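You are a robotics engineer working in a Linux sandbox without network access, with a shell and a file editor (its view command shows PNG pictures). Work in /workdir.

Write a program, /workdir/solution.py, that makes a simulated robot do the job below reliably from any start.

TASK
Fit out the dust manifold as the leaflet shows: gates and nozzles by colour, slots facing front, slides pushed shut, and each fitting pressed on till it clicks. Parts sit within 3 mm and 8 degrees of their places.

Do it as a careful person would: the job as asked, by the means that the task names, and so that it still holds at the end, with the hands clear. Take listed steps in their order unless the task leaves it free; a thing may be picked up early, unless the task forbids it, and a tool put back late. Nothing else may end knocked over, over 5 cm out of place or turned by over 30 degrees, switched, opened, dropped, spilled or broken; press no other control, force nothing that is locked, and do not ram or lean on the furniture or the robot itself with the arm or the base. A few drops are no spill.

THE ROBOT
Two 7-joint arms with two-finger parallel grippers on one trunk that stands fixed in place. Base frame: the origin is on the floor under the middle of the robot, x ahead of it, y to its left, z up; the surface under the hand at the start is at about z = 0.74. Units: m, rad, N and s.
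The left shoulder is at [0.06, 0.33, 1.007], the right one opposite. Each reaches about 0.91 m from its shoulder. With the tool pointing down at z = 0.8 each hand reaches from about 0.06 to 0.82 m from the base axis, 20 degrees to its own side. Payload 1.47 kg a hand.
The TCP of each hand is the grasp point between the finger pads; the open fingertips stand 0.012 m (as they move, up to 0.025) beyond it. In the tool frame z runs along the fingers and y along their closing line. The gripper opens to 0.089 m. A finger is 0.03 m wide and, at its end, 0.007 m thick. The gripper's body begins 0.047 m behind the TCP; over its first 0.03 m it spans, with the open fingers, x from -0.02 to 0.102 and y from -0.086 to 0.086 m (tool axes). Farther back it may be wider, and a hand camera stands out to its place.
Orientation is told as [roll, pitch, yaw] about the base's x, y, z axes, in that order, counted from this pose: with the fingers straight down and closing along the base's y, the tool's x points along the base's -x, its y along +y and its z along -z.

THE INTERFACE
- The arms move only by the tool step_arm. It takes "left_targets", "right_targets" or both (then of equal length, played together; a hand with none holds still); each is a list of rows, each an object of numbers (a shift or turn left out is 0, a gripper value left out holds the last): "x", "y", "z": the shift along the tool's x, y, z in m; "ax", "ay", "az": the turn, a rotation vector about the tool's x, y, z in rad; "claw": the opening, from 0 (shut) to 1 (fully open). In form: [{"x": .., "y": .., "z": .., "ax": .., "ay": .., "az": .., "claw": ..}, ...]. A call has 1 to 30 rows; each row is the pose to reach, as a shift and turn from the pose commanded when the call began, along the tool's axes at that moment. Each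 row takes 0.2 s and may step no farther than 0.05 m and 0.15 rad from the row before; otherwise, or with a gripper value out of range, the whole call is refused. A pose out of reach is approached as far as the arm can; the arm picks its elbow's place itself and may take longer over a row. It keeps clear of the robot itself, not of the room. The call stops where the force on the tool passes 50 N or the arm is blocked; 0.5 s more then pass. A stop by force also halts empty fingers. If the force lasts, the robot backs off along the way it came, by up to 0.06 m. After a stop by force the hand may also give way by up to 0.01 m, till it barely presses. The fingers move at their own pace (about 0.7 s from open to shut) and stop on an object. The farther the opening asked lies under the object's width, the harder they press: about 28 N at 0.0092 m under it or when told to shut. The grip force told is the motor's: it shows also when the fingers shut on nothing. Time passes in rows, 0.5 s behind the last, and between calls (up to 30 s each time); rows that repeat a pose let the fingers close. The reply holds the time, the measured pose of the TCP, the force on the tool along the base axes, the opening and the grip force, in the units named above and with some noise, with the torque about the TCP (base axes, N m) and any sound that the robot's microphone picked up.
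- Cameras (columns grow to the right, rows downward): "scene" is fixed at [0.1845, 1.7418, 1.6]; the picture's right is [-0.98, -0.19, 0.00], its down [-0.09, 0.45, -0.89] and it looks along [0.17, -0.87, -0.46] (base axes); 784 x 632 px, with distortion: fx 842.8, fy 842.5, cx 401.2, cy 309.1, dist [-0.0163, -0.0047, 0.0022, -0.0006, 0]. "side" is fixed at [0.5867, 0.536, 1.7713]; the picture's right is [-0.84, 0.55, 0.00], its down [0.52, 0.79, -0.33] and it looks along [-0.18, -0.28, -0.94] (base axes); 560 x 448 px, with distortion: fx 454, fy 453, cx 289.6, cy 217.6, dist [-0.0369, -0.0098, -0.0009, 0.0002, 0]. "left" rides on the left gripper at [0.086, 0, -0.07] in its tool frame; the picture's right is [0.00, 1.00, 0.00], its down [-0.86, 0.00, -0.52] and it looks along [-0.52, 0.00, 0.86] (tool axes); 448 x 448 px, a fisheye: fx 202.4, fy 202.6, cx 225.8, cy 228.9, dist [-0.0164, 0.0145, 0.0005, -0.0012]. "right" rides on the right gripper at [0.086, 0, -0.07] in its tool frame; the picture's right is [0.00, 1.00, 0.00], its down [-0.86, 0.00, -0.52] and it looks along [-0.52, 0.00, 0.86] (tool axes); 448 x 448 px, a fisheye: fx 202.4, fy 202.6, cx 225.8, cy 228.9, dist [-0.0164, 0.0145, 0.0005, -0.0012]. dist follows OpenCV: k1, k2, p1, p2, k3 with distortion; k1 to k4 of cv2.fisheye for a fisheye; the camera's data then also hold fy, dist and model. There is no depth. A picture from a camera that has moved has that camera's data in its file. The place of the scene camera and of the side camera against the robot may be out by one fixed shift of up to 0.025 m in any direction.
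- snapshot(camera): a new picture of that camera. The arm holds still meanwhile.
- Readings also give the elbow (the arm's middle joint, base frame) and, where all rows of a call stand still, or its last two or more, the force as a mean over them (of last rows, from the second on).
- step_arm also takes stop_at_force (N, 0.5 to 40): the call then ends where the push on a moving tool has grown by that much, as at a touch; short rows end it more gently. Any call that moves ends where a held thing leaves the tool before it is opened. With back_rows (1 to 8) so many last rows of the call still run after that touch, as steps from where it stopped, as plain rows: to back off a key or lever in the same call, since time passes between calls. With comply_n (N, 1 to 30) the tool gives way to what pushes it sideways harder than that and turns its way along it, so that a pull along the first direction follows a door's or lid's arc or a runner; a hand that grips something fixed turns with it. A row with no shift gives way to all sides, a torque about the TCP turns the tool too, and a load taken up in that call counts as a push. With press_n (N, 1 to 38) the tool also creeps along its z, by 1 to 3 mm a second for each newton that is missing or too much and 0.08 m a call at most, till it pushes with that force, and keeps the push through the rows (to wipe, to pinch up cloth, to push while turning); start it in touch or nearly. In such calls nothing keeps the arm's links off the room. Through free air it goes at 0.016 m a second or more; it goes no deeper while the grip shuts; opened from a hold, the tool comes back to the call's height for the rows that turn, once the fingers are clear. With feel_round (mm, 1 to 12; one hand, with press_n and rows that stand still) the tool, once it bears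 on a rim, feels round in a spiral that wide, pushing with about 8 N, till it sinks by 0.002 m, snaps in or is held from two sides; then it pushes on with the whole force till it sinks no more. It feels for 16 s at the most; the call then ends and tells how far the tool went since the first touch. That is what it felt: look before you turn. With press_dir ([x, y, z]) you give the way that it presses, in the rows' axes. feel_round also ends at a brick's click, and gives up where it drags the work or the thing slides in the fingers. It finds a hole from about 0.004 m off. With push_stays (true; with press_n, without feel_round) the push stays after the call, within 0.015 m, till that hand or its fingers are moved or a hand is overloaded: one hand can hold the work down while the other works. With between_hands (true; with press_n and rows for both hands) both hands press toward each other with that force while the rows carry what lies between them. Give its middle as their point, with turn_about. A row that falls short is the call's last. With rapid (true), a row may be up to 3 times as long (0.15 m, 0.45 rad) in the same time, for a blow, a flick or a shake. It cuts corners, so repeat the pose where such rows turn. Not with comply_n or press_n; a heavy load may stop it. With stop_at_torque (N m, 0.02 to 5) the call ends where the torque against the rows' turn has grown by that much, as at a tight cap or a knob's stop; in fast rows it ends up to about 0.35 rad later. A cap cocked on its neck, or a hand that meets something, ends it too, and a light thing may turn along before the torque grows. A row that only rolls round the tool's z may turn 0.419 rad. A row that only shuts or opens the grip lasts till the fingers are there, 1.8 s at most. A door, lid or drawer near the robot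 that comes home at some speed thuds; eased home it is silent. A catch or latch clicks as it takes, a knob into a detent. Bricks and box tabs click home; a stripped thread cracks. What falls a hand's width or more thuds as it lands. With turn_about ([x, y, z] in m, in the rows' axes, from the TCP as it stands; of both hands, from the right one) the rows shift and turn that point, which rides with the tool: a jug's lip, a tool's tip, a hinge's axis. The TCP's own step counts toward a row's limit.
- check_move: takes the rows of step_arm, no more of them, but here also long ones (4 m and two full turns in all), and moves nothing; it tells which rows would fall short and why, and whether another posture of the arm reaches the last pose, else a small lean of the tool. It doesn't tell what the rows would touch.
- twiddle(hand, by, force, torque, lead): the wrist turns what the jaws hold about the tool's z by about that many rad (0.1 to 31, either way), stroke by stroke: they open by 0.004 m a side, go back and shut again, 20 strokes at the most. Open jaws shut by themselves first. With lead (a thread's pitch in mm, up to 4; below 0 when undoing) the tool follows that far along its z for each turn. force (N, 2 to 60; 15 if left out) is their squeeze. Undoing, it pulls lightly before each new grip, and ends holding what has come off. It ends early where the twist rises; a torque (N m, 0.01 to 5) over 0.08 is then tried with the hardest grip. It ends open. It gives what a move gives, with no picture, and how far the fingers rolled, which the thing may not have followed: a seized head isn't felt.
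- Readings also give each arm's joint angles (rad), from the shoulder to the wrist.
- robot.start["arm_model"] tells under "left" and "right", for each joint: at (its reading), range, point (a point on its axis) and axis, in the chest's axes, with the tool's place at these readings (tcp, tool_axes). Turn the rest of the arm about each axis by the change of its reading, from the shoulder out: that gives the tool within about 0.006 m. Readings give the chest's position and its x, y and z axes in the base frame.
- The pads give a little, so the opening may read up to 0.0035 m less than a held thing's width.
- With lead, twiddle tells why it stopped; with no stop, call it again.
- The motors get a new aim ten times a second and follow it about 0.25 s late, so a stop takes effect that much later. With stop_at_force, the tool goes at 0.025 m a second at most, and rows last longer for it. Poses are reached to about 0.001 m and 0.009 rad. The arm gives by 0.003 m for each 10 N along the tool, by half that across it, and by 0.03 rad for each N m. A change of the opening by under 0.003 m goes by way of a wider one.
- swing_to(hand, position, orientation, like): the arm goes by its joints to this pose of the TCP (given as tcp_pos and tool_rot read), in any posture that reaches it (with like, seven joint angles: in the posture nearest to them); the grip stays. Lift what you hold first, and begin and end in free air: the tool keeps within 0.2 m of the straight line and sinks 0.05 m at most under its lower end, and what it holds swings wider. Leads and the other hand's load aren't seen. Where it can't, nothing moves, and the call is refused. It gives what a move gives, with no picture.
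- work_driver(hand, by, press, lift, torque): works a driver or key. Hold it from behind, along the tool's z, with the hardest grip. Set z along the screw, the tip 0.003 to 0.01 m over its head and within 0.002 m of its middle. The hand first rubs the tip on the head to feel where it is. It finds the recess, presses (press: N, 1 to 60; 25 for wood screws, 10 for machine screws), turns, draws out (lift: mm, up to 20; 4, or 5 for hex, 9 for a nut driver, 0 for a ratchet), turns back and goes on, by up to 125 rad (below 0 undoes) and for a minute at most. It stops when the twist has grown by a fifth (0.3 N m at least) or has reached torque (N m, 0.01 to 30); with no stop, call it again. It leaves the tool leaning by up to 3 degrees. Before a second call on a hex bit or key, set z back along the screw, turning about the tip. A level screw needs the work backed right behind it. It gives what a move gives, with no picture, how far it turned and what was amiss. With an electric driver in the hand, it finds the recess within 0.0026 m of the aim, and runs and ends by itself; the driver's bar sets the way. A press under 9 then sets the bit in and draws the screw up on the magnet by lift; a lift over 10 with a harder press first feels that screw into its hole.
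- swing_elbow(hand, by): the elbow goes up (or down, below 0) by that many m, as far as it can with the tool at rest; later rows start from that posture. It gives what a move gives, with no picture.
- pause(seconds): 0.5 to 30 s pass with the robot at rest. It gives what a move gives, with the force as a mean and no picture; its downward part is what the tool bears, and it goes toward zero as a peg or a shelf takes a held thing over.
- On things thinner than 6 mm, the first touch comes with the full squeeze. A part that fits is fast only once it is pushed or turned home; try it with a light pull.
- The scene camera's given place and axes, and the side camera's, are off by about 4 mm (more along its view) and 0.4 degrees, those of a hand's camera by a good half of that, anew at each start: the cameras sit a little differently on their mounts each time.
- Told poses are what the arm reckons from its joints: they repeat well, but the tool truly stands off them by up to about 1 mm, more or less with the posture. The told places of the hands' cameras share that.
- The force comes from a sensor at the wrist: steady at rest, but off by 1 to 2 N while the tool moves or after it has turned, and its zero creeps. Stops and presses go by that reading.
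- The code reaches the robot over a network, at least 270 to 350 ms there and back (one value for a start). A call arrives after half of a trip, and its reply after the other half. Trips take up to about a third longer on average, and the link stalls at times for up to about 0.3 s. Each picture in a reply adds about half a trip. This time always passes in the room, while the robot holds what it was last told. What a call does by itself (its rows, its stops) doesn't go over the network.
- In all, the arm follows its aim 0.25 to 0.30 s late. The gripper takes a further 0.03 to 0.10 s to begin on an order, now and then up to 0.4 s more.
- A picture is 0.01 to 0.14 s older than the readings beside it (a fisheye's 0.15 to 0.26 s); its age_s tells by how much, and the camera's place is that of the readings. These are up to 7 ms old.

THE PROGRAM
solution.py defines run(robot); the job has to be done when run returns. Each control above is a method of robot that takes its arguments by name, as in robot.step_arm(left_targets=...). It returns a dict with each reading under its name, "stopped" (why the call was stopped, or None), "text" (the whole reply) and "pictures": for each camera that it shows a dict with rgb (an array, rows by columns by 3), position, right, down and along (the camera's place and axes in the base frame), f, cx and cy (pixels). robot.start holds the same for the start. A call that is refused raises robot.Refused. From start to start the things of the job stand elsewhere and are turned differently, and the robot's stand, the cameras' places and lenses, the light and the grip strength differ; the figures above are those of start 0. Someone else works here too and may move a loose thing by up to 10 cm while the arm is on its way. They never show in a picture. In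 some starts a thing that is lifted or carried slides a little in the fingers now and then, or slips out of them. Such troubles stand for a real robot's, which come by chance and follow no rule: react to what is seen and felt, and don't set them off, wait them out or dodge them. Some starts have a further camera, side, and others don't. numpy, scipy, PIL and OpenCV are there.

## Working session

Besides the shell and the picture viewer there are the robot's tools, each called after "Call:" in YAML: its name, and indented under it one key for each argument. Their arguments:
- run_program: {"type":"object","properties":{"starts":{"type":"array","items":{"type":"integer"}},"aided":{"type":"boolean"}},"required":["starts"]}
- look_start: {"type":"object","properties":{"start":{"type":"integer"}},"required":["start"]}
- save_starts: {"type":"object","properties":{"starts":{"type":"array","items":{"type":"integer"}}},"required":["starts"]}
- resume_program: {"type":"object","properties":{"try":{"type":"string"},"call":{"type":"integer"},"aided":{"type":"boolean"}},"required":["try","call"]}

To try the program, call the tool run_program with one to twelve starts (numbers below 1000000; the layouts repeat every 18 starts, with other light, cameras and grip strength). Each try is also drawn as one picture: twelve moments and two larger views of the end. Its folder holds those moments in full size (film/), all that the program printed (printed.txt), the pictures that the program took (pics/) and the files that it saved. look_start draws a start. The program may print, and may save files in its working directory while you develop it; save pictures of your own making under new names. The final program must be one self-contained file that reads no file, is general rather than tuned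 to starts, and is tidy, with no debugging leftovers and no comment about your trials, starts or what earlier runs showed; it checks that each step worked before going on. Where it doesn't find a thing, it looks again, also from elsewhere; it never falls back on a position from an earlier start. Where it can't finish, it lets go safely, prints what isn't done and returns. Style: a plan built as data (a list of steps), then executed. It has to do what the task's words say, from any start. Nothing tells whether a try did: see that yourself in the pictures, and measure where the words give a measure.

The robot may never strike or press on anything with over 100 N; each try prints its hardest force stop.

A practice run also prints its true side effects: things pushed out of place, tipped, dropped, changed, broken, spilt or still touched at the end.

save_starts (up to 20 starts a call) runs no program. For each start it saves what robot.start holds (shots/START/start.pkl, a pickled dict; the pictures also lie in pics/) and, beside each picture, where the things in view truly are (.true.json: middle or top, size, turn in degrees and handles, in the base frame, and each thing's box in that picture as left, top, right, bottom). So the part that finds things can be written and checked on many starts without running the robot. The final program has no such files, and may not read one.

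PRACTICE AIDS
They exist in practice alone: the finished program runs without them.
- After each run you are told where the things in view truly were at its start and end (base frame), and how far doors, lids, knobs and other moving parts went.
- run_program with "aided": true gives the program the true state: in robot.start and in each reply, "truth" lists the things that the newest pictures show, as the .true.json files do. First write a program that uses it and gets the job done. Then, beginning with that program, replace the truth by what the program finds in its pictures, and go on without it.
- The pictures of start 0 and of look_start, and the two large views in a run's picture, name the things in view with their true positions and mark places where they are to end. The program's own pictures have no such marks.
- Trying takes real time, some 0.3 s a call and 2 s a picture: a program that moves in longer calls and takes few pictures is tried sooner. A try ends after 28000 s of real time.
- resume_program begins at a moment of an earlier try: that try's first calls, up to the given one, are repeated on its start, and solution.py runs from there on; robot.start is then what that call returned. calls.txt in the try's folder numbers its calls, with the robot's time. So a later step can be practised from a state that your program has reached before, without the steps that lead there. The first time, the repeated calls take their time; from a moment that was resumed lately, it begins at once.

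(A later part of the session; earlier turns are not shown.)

View /workdir/v/side0.png

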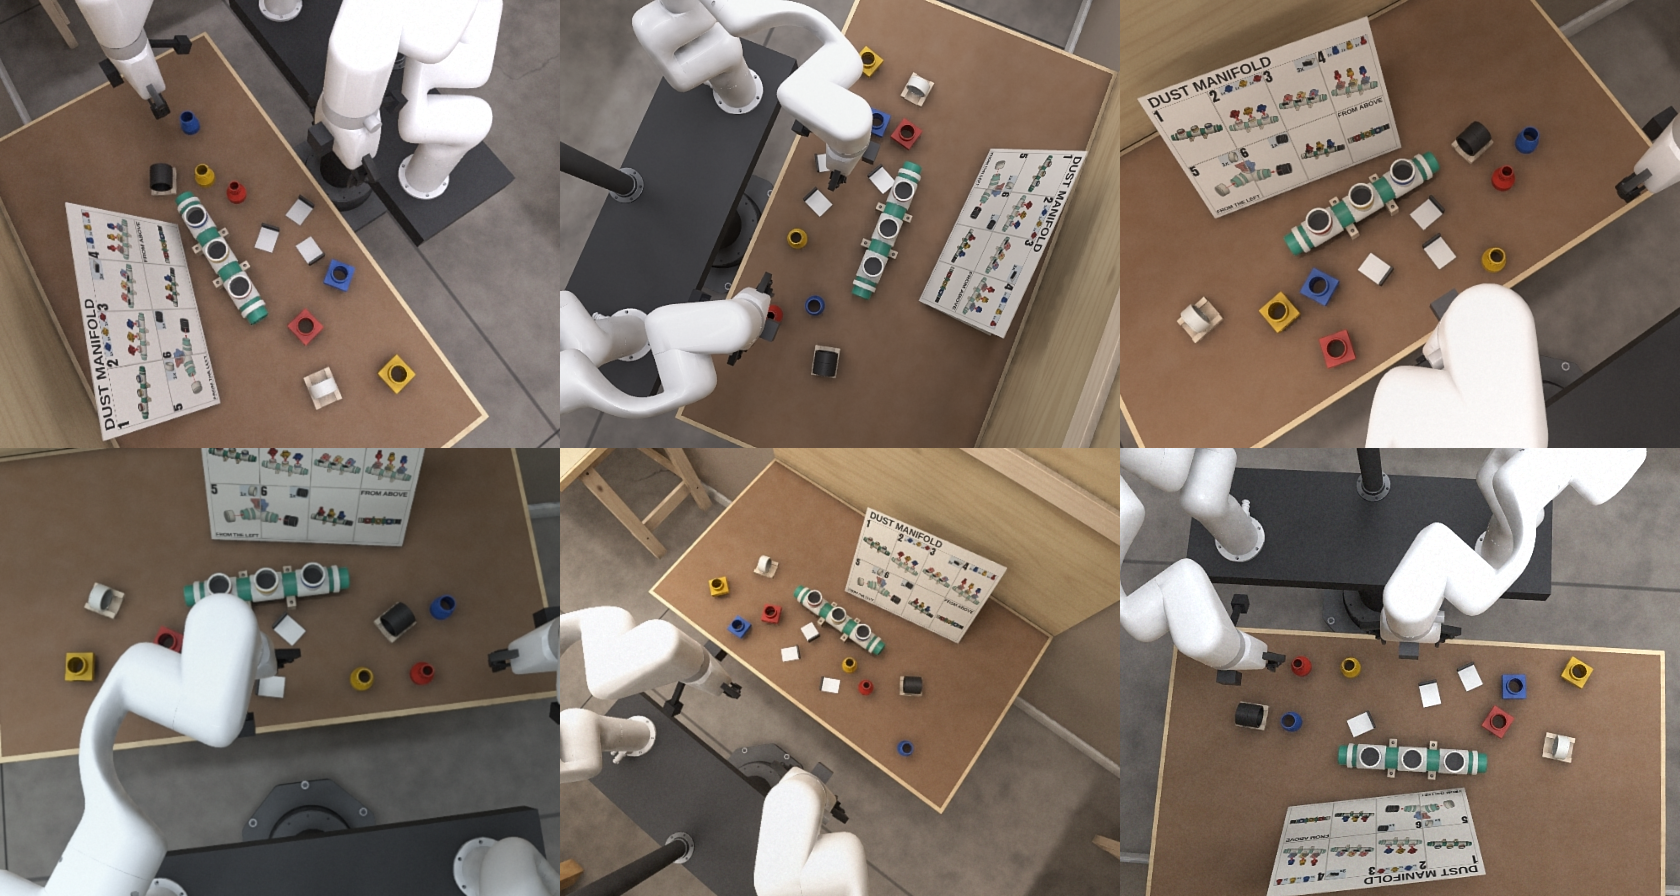

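View /workdir/v/scene0.png

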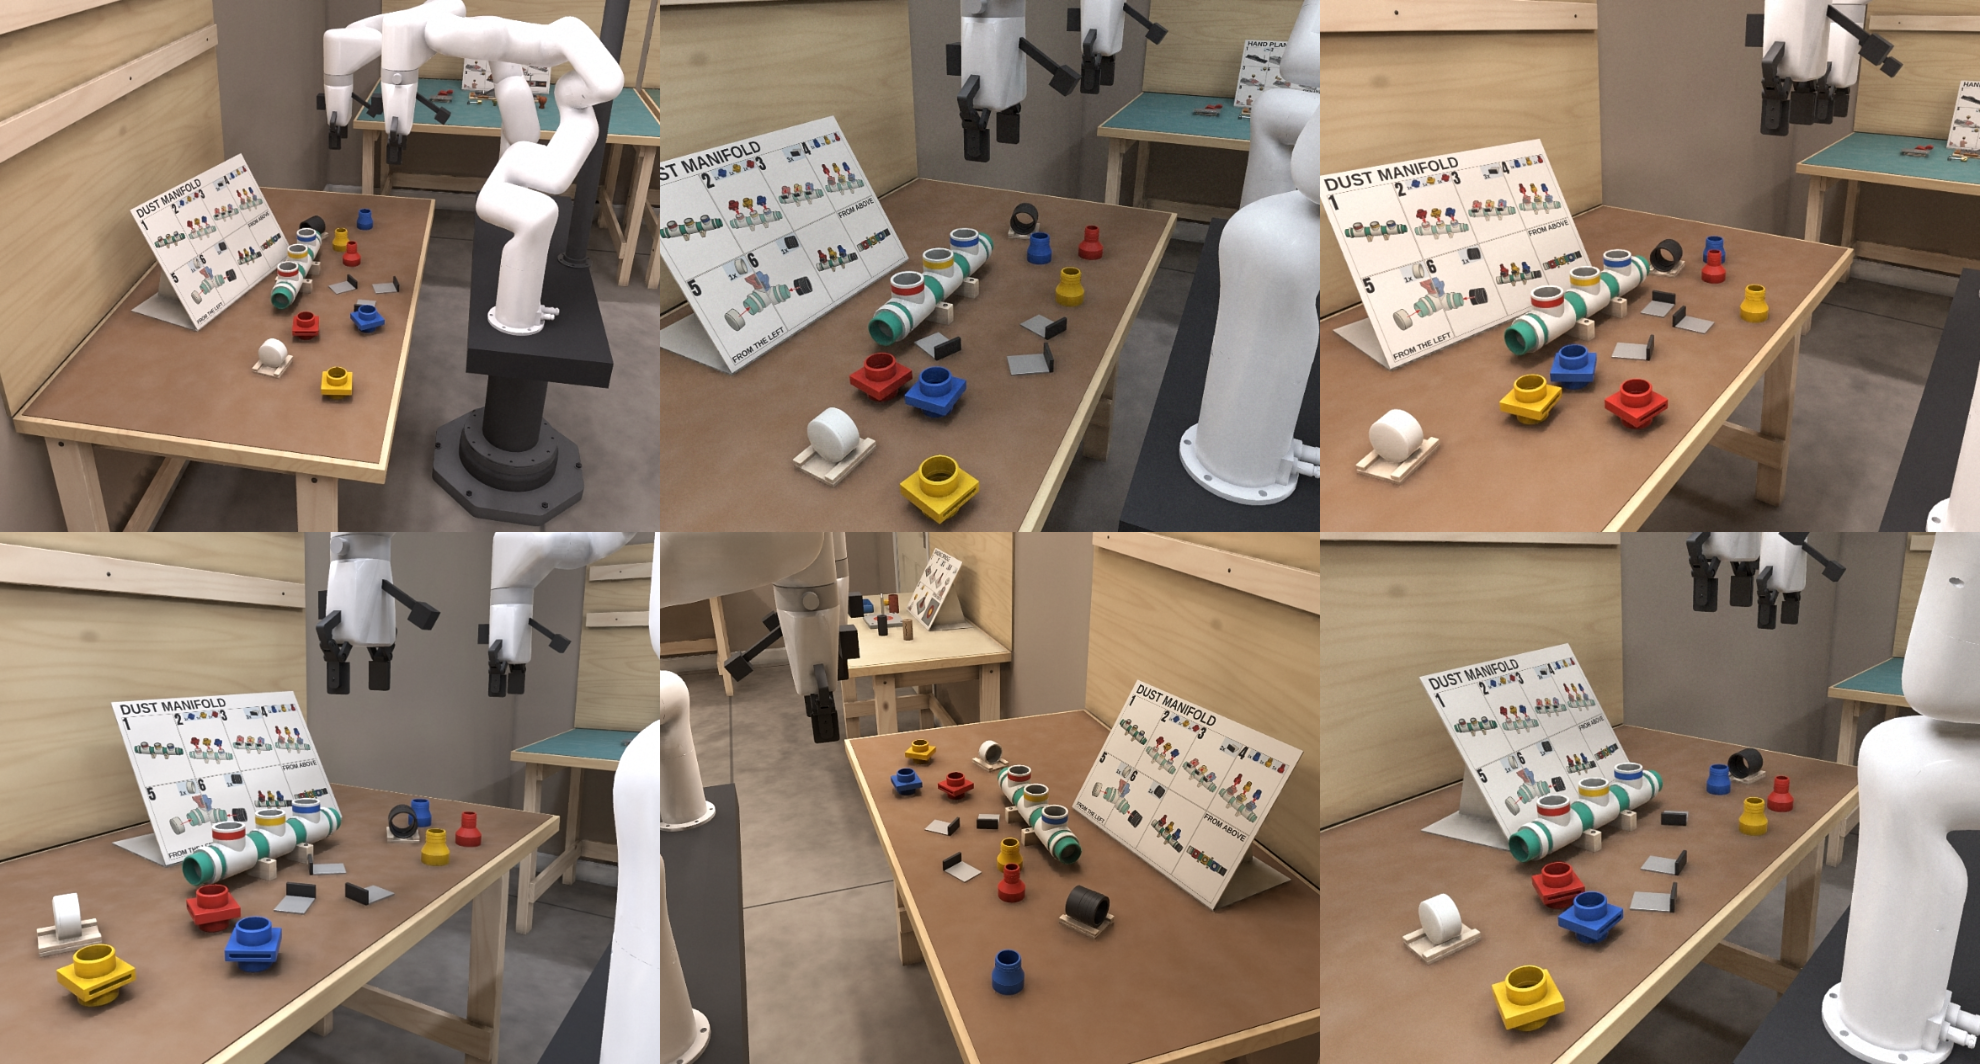

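```bash
cd /workdir; cat > tr.py <<'E'
import pickle,json
def truth(i):
    d=pickle.load(open(f'shots/{i}/start.pkl','rb'))
    seen={}
    for c in d['pictures']:
        for t in json.load(open(f'shots/{i}/pics/000_{c}.true.json'))['things']:
            seen[(t['name'],tuple(t['centre']))]=t
    return d,[seen[k] for k in sorted(seen)]
E
python3 -c "
from tr import *
for i in range(18):
    d,T=truth(i)
    print(i,' | '.join('%s %.2f,%.2f,%d'%(t['name'].split()[-1][:4],t['centre'][0],t['centre'][1],t['yaw']) for t in T if t['name']!='pipe rest'))
print(set(t['name'] for i in range(18) for t in truth(i)[1]))
print(set(k for i in range(18) for t in truth(i)[1] for k in t))
"
```

```text
0 gate 0.39,0.42,-55 | gate 0.41,0.67,-81 | gate 0.52,0.48,-169 | slid 0.37,0.24,-70 | slid 0.41,0.34,-180 | slid 0.47,0.25,-51 | nozz 0.48,0.12,119 | nozz 0.48,-0.11,133 | nozz 0.52,0.04,10 | cap 0.56,0.60,9 | cuff 0.61,-0.01,-13
1 gate 0.34,0.52,-108 | gate 0.41,0.38,0 | gate 0.50,0.38,-14 | slid 0.34,0.25,-59 | slid 0.36,0.14,-113 | slid 0.48,0.26,-117 | nozz 0.35,0.04,-116 | nozz 0.36,-0.15,-68 | nozz 0.45,-0.09,143 | leaf 0.79,0.22,-94 | cap 0.48,0.50,13 | cuff 0.52,-0.21,28
2 gate 0.47,0.33,-103 | gate 0.59,0.39,-79 | gate 0.59,0.30,-59 | slid 0.53,0.06,94 | slid 0.57,0.19,-68 | slid 0.61,0.04,9 | nozz 0.45,-0.02,-62 | nozz 0.59,-0.14,-120 | nozz 0.63,-0.23,130 | cap 0.66,0.54,32 | cuff 0.69,-0.13,26
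3 gate 0.48,0.30,-146 | gate 0.57,0.45,-96 | gate 0.60,0.26,150 | slid 0.48,0.06,167 | slid 0.55,0.14,21 | slid 0.60,0.00,131 | nozz 0.47,-0.26,-70 | nozz 0.48,-0.14,-128 | nozz 0.61,-0.33,70 | cap 0.71,0.39,-8 | cuff 0.59,-0.22,46
4 gate 0.53,0.29,-87 | gate 0.60,0.44,-128 | gate 0.63,0.24,-65 | slid 0.56,-0.06,-153 | slid 0.56,0.10,47 | slid 0.66,0.10,-22 | nozz 0.54,-0.37,175 | nozz 0.62,-0.16,-97 | nozz 0.64,-0.07,-56 | cap 0.75,0.37,37 | cuff 0.71,-0.27,47
5 gate 0.36,0.52,-29 | gate 0.41,0.37,-87 | gate 0.49,0.34,-120 | slid 0.38,0.27,-62 | slid 0.43,0.17,-74 | slid 0.51,0.01,-153 | nozz 0.38,-0.02,26 | nozz 0.38,-0.14,-112 | nozz 0.52,-0.15,173 | cap 0.54,0.49,10 | cuff 0.51,-0.25,9
6 gate 0.45,0.24,-120 | gate 0.63,0.18,-99 | gate 0.64,0.39,-116 | slid 0.46,0.01,151 | slid 0.47,0.15,-77 | slid 0.56,0.09,48 | nozz 0.52,-0.15,72 | nozz 0.60,-0.17,-118 | nozz 0.64,-0.36,97 | cap 0.74,0.42,-3 | cuff 0.73,-0.32,11
7 gate 0.31,0.38,-61 | gate 0.44,0.38,80 | gate 0.50,0.57,-116 | slid 0.33,0.15,-33 | slid 0.44,0.29,-116 | slid 0.49,-0.02,-88 | nozz 0.35,-0.10,-57 | nozz 0.41,0.00,-7 | nozz 0.43,-0.27,-119 | cap 0.56,0.47,41 | cuff 0.59,-0.09,25
8 gate 0.49,0.44,-88 | gate 0.53,0.53,-40 | gate 0.54,0.65,38 | slid 0.52,0.36,127 | slid 0.55,0.23,-114 | slid 0.56,0.02,94 | nozz 0.43,-0.15,43 | nozz 0.43,-0.01,-83 | nozz 0.46,0.08,134 | cap 0.65,0.57,6 | cuff 0.70,-0.06,18
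9 gate 0.45,0.49,-83 | gate 0.61,0.42,-97 | gate 0.65,0.64,-70 | slid 0.54,0.20,-108 | slid 0.56,0.08,-77 | slid 0.57,0.33,-149 | nozz 0.48,0.05,109 | nozz 0.52,-0.11,-120 | nozz 0.59,-0.24,-114 | cap 0.70,0.52,57 | cuff 0.62,-0.12,0
10 gate 0.46,0.40,-82 | gate 0.60,0.26,-87 | gate 0.66,0.52,-86 | slid 0.47,0.22,9 | slid 0.47,0.14,57 | slid 0.60,0.09,55 | nozz 0.52,-0.28,-175 | nozz 0.52,-0.09,-168 | nozz 0.61,-0.10,98 | cap 0.63,0.38,39 | cuff 0.64,-0.23,28
11 gate 0.39,0.42,-93 | gate 0.49,0.37,-90 | gate 0.49,0.56,-87 | slid 0.36,0.32,142 | slid 0.36,0.11,-6 | slid 0.48,0.12,-43 | nozz 0.38,-0.00,-124 | nozz 0.44,-0.22,-76 | nozz 0.47,-0.07,-121 | leaf 0.75,0.31,-84 | cap 0.51,0.46,55 | cuff 0.67,-0.06,15
12 gate 0.55,0.50,-9 | gate 0.56,0.42,-90 | gate 0.63,0.29,-93 | slid 0.54,0.10,-100 | slid 0.61,0.19,-95 | slid 0.64,0.02,-84 | nozz 0.59,-0.09,-179 | nozz 0.67,-0.11,-120 | nozz 0.70,-0.35,-146 | cap 0.69,0.46,20 | cuff 0.69,-0.22,-11
13 gate 0.45,0.38,-86 | gate 0.46,0.57,179 | gate 0.51,0.29,-76 | slid 0.36,0.19,-64 | slid 0.38,0.29,-140 | slid 0.47,0.19,-81 | nozz 0.39,-0.07,-8 | nozz 0.43,-0.20,-36 | nozz 0.53,0.02,-61 | leaf 0.83,0.30,-97 | cap 0.57,0.43,36 | cuff 0.53,-0.14,-10
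14 gate 0.59,0.55,-149 | gate 0.60,0.23,-66 | gate 0.60,0.39,-66 | slid 0.50,0.24,-97 | slid 0.52,0.15,-116 | slid 0.58,0.06,85 | nozz 0.46,-0.04,-67 | nozz 0.49,-0.15,-105 | nozz 0.61,-0.13,-13 | cap 0.69,0.46,37 | cuff 0.74,-0.16,0
15 gate 0.44,0.53,-52 | gate 0.53,0.42,-115 | gate 0.56,0.67,-89 | slid 0.43,0.37,123 | slid 0.47,0.19,-53 | slid 0.53,0.31,-107 | nozz 0.45,0.04,-89 | nozz 0.56,0.09,155 | nozz 0.56,-0.12,-144 | cap 0.74,0.54,53 | cuff 0.67,-0.02,-9
16 gate 0.56,0.37,-90 | gate 0.58,0.29,-85 | gate 0.65,0.49,-97 | slid 0.59,0.18,103 | slid 0.59,0.02,167 | slid 0.64,0.11,-83 | nozz 0.53,-0.30,-48 | nozz 0.55,-0.15,-80 | nozz 0.64,-0.09,-89 | cap 0.70,0.33,48 | cuff 0.70,-0.27,48
17 gate 0.47,0.40,-85 | gate 0.55,0.37,-89 | gate 0.66,0.57,177 | slid 0.46,0.29,-85 | slid 0.51,0.09,-96 | slid 0.56,0.20,-125 | nozz 0.49,-0.09,-74 | nozz 0.59,0.05,-97 | nozz 0.61,-0.11,-69 | cap 0.67,0.44,-19 | cuff 0.71,-0.09,11
{'hose nozzle', 'pipe end cap', 'pipe rest', 'vacuum hose cuff', 'leaflet', 'blast gate', 'gate slide'}
{'foot_top_z', 'box', 'centre', 'size', 'tilt', 'name', 'yaw'}
```

View /workdir/v/scene1.png

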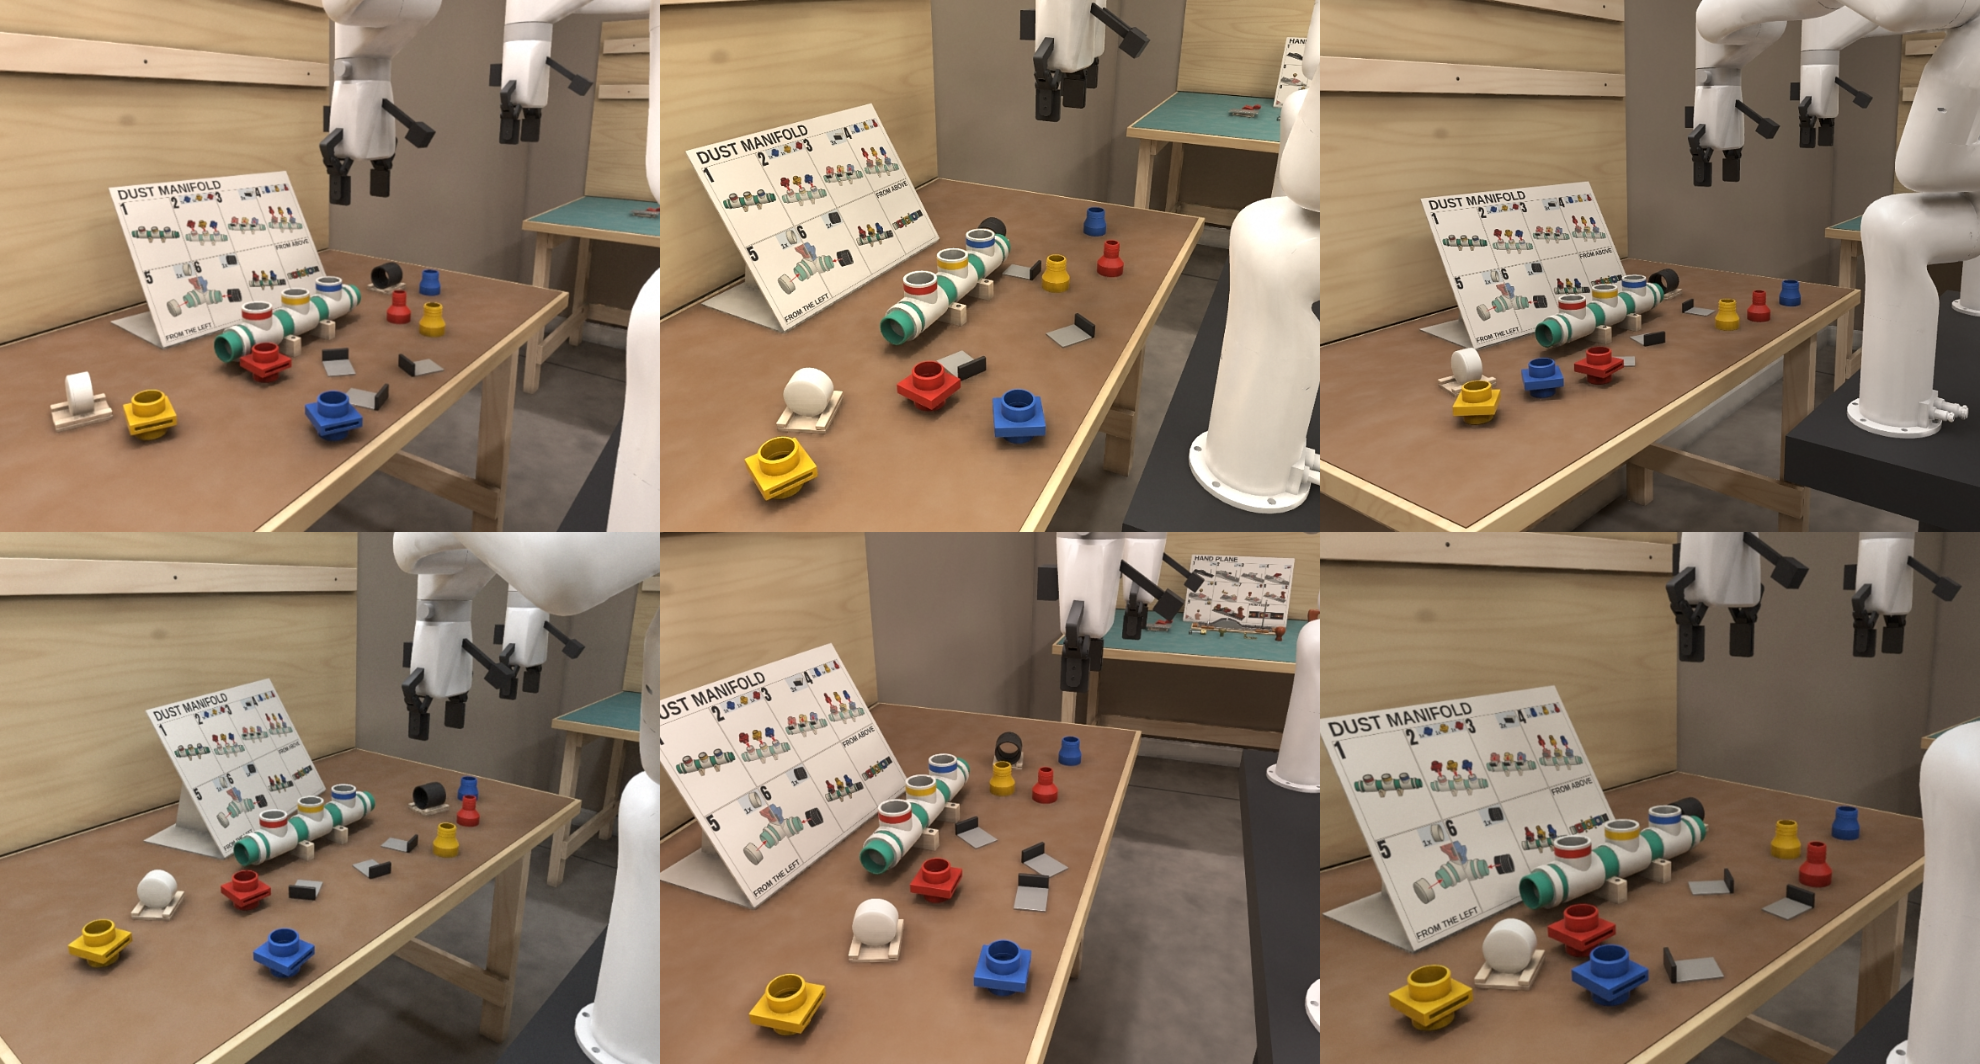

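```bash
cd /workdir; cat > lib0.py <<'E'
import numpy as np, cv2, pickle
from scipy.spatial.transform import Rotation as Rot
R0=np.diag([-1.,1.,-1.])
def rpy(r=0,p=0,y=0): return Rot.from_euler('xyz',[r,p,y]).as_matrix()@R0
class Arm:
    def __init__(s,robot,side):
        s.robot=robot;s.side=side;s.take(robot.start)
    def take(s,r):
        s.r=r
        s.p=np.array(r[s.side+'_tcp_pos']);s.R=rpy(*r[s.side+'_tool_rot'])
        s.F=np.array(r[s.side+'_contact_force']);s.gap=r[s.side+'_finger_gap']
    def row(s,p,R,claw=None):
        d=s.R.T@(np.array(p)-s.p);a=Rot.from_matrix(s.R.T@R).as_rotvec()
        o=dict(zip(['x','y','z','ax','ay','az'],map(float,[*d,*a])))
        if claw is not None:o['claw']=claw
        return o
    def step(s,rows,**kw):
        r=s.robot.step_arm(**{s.side+'_targets':rows},**kw);s.take(r);return r
    def go(s,p,R=None,claw=None,v=0.04,w=0.12,hold=0,**kw):
        p=np.array(p,float);R=s.R if R is None else R
        while True:
            a=Rot.from_matrix(s.R.T@R).as_rotvec()
            n=max(1,int(np.ceil(max(np.linalg.norm(p-s.p)/v,np.linalg.norm(a)/w))))
            rows=[s.row(s.p+(p-s.p)*k/n,s.R@Rot.from_rotvec(a*k/n).as_matrix(),claw) for k in range(1,n+1)]
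            rows+=[rows[-1]]*hold
            r=s.step(rows[:30],**kw)
            if r['stopped']:print('STOP',r['stopped'])
            if n<=30 or r['stopped']:return r
SH=[]
def snap(robot,cam,tag=''):
    r=robot.snapshot(camera=cam)
    SH.append((tag,cam,r));pickle.dump(SH,open('shots.pkl','wb'))
    return r
E
cat lib0.py > solution.py; cat >> solution.py <<'E'
def look(a,target,dist,yaw,elev):
    # camera at dist from target, looking at it with elevation elev (rad below horizontal)
    pitch=elev-np.radians(58.9)
    R=rpy(0,pitch,yaw)
    al=R@np.array([-.517,0,.856])
    c=np.array(target)-dist*al
    return a.go(c-R@np.array([.086,0,-.07]),R)
def run(robot):
    L=Arm(robot,'left');Rr=Arm(robot,'right')
    r=L.go(L.p+[0,0,0.01]);print(r['text']);print(r.keys(),r['pictures'].keys())
    look(L,[0.786,0.217,0.873],0.25,-0.07,0.62);r=snap(robot,'left','leaf');print(r['text']);print(r.keys())
    for y in (0.37,0.27,0.165,0.06):
        x=0.786+(y-0.217)*0.07
        look(L,[x+0.03,y,0.915],0.17,-0.07,0.62);snap(robot,'left','leaf')
    for y in (0.11,0.32):
        x=0.786+(y-0.217)*0.07
        look(L,[x-0.015,y,0.85],0.17,-0.07,0.7);snap(robot,'left','leaf')
    L.go([0.55,0.22,0.92],rpy());snap(robot,'left','man')
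    L.go([0.60,0.22,0.87],rpy());snap(robot,'left','man')
    L.go([0.60,0.36,0.87],rpy());snap(robot,'left','man')
    L.go([0.60,0.40,0.87],rpy(0,0,-1.57));snap(robot,'left','man')
    L.go([0.478,0.503,0.87],rpy(0,0,-1.35));snap(robot,'left','cap')
    L.go([0.478,0.503,0.84],rpy(0,0,0.2));snap(robot,'left','cap')
    L.go([0.45,0.38,0.84],rpy(0,0,0));snap(robot,'left','gate')
    L.go([0.40,0.516,0.84],rpy(0,0,0));snap(robot,'left','gate')
    L.go([0.30,0.516,0.82],rpy(0,0,0));snap(robot,'left','gate')
    L.go([0.30,0.516,0.86],rpy(0,0,0))
    L.go([0.341,0.246,0.86],rpy(0,0,0));snap(robot,'left','slide')
    L.go([0.341,0.246,0.80],rpy(0,0,0));snap(robot,'left','slide')
    L.go([0.341,0.246,0.80],rpy(0,0,-1.03));r=snap(robot,'left','slide')
    print(r['text'])
    print(robot.check_move(left_targets=[{'az':1.0},{'az':2.0},{'az':3.0}])['text'])
    L.go([0.341,0.35,1.0],rpy(0,0,0))
    Rr.go([0.42,-0.1,0.85],rpy());snap(robot,'right','noz')
    Rr.go([0.33,-0.05,0.83],rpy());snap(robot,'right','noz')
    Rr.go([0.524,-0.206,0.84],rpy(0,0,0.5));snap(robot,'right','cuff')
    Rr.go([0.524,-0.206,0.84],rpy(0,0,2.06));snap(robot,'right','cuff')
    Rr.go([0.524,-0.206,0.84],rpy(0,0,-1.0));snap(robot,'right','cuff')
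    Rr.go([0.58,0.04,0.87],rpy(0,0,1.57));r=snap(robot,'right','man')
    print(r['text'])
E
```

```text
(no output)
```

Call:
run_program:
  starts: [1]
  aided: true

```text
start 1: the program ran to its end; ended at 72 s after 54 calls; force stops 0; side effects: none; picture: runs/002_start1/film.png
truly, at the start (base frame, m): gate slide middle [0.341, 0.246, 0.751], turned -59.0 degrees; gate slide middle [0.482, 0.256, 0.751], turned -117.0 degrees; gate slide middle [0.357, 0.143, 0.751], turned -113.0 degrees; blast gate middle [0.496, 0.381, 0.765], turned -14.0 degrees; hose nozzle middle [0.363, -0.153, 0.769], turned -68.0 degrees; blast gate middle [0.337, 0.516, 0.765], turned -108.0 degrees; hose nozzle middle [0.346, 0.04, 0.767], turned -116.0 degrees; blast gate middle [0.415, 0.38, 0.765], turned 0.0 degrees; hose nozzle middle [0.449, -0.093, 0.765], turned 143.0 degrees; pipe end cap middle [0.478, 0.503, 0.773], turned 13.0 degrees; vacuum hose cuff middle [0.524, -0.206, 0.773], turned 28.0 degrees; pipe rest middle [0.524, -0.206, 0.746], turned -76.0 degrees; pipe rest middle [0.478, 0.503, 0.746], turned -97.0 degrees; leaflet middle [0.786, 0.217, 0.873], turned -94.0 degrees
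truly, at the end (base frame, m): gate slide middle [0.341, 0.246, 0.751], turned -59.0 degrees; gate slide middle [0.482, 0.256, 0.751], turned -117.0 degrees; gate slide middle [0.357, 0.143, 0.751], turned -113.0 degrees; blast gate middle [0.496, 0.381, 0.765], turned -14.0 degrees; hose nozzle middle [0.363, -0.153, 0.769], turned -68.0 degrees; blast gate middle [0.337, 0.516, 0.765], turned -108.0 degrees; hose nozzle middle [0.346, 0.04, 0.767], turned -116.0 degrees; blast gate middle [0.415, 0.38, 0.765], turned 0.0 degrees; hose nozzle middle [0.449, -0.093, 0.765], turned 143.0 degrees; pipe end cap middle [0.478, 0.503, 0.773], turned 13.0 degrees; vacuum hose cuff middle [0.524, -0.206, 0.773], turned 28.0 degrees; pipe rest middle [0.524, -0.206, 0.746], turned -76.0 degrees; leaflet middle [0.786, 0.217, 0.873], turned -94.0 degrees; pipe rest middle [0.478, 0.503, 0.746], turned -97.0 degrees
t: 0.9
left_tcp_pos: [0.4076, 0.2178, 1.0545]
left_tool_rot: [-0.004, 0.0, 0.002]
left_contact_force: [-0.1, 0.1, -0.4]
left_torque: [-0.02, -0.01, 0.0]
left_finger_gap: 0.0889
left_grip_force: 0.0
left_joint angles: [0.653, -0.407, -0.279, 2.171, -0.11, 1.363, -2.723]
left_elbow: [0.0139, 0.384, 1.2959]
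right_tcp_pos: [0.3673, -0.1351, 1.0742]
right_tool_rot: [0.0, 0.0, 0.0]
right_contact_force: [0.0, 0.1, -0.1]
right_torque: [0.0, 0.0, 0.0]
right_finger_gap: 0.0889
right_grip_force: 0.1
right_joint angles: [1.063, -0.429, -0.396, 2.114, -0.162, 1.429, -2.419]
right_elbow: [0.0399, -0.408, 1.2939]
left joints allow a turn about the tool's z of: [0.349, -6.283]
chest position: [0.0001, -0.0, 1.007]
chest axes: [[1.0, 0.0, 0.0], [0.0, 1.0, 0.0], [0.0, 0.0, 1.0]]
dict_keys(['stopped', 'text', 't', 'left_tcp_pos', 'left_tool_rot', 'left_contact_force', 'left_torque', 'left_finger_gap', 'left_grip_force', 'left_joint angles', 'left_elbow', 'right_tcp_pos', 'right_tool_rot', 'right_contact_force', 'right_torque', 'right_finger_gap', 'right_grip_force', 'right_joint angles', 'right_elbow', "left joints allow a turn about the tool's z of", 'chest position', 'chest axes', 'truth', 'pictures']) dict_keys([])
taken
dict_keys(['stopped', 'text', 'taken', 'truth', 'pictures'])
taken
left hand would fall short: row 1, 2, 3 (row 1: joint 7 at its end (1 is at the shoulder); short by 0.0 m and 0.838 rad; another posture of the arm reaches the last pose)
taken
```

```bash
cd /workdir; ls runs runs/002_start1 runs/002_start1/pics; head -20 runs/002_start1/calls.txt; cat > mont.py <<'E'
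import cv2,sys,numpy as np
def mont(ims,cols,out,scale=1):
    ims=[cv2.imread(i) if isinstance(i,str) else i for i in ims]
    ims=[cv2.resize(i,None,fx=scale,fy=scale,interpolation=cv2.INTER_CUBIC) for i in ims]
    h=max(i.shape[0] for i in ims);w=max(i.shape[1] for i in ims)
    rows=(len(ims)+cols-1)//cols
    M=np.zeros((rows*h,cols*w,3),np.uint8)
    for k,i in enumerate(ims):M[k//cols*h:k//cols*h+i.shape[0],k%cols*w:k%cols*w+i.shape[1]]=i
    cv2.imwrite(out,M)
if __name__=='__main__':
    mont(sys.argv[4:],int(sys.argv[2]),sys.argv[1],float(sys.argv[3]))
E
python3 -c "
import pickle;from mont import *
S=pickle.load(open('runs/002_start1/shots.pkl','rb'))
I=[r['pictures'][c]['rgb'][...,::-1] for t,c,r in S]
mont([i[40:350] for i in I[1:7]],2,'v/a.png',2)
mont([i[:360] for i in I[7:13]],3,'v/b.png',1.45)
mont([i[:360] for i in I[13:19]],3,'v/c.png',1.45)
mont([i[:360] for i in I[19:25]],3,'v/d.png',1.45)
"
```

```text
runs:
002_start1

runs/002_start1:
calls.txt
film
film.png
pics
printed.txt
shots.pkl
solution.py

runs/002_start1/pics:
000_left.json
000_left.png
000_right.json
000_right.png
000_scene.json
000_scene.png
000_side.json
000_side.png
003_left.json
003_left.png
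006_left.json
006_left.png
008_left.json
008_left.png
010_left.json
010_left.png
013_left.json
013_left.png
015_left.json
015_left.png
018_left.json
018_left.png
020_left.json
020_left.png
023_left.json
023_left.png
025_left.json
025_left.png
028_left.json
028_left.png
030_left.json
030_left.png
033_left.json
033_left.png
035_left.json
035_left.png
037_left.json
037_left.png
040_left.json
040_left.png
043_left.json
043_left.png
046_left.json
046_left.png
048_left.json
048_left.png
053_right.json
053_right.png
055_right.json
055_right.png
058_right.json
058_right.png
060_right.json
060_right.png
063_right.json
063_right.png
066_right.json
066_right.png
1 0.9 s step_arm
2 3.4 s step_arm
3 3.7 s snapshot
4 5.7 s step_arm
5 6.0 s snapshot
6 8.4 s step_arm
7 8.7 s snapshot
8 10.5 s step_arm
9 10.8 s snapshot
10 12.6 s step_arm
11 12.8 s snapshot
12 14.4 s step_arm
13 14.7 s snapshot
14 16.9 s step_arm
15 17.2 s snapshot
16 20.2 s step_arm
17 20.5 s snapshot
18 22.7 s step_arm
19 23.0 s snapshot
20 24.8 s step_arm
```

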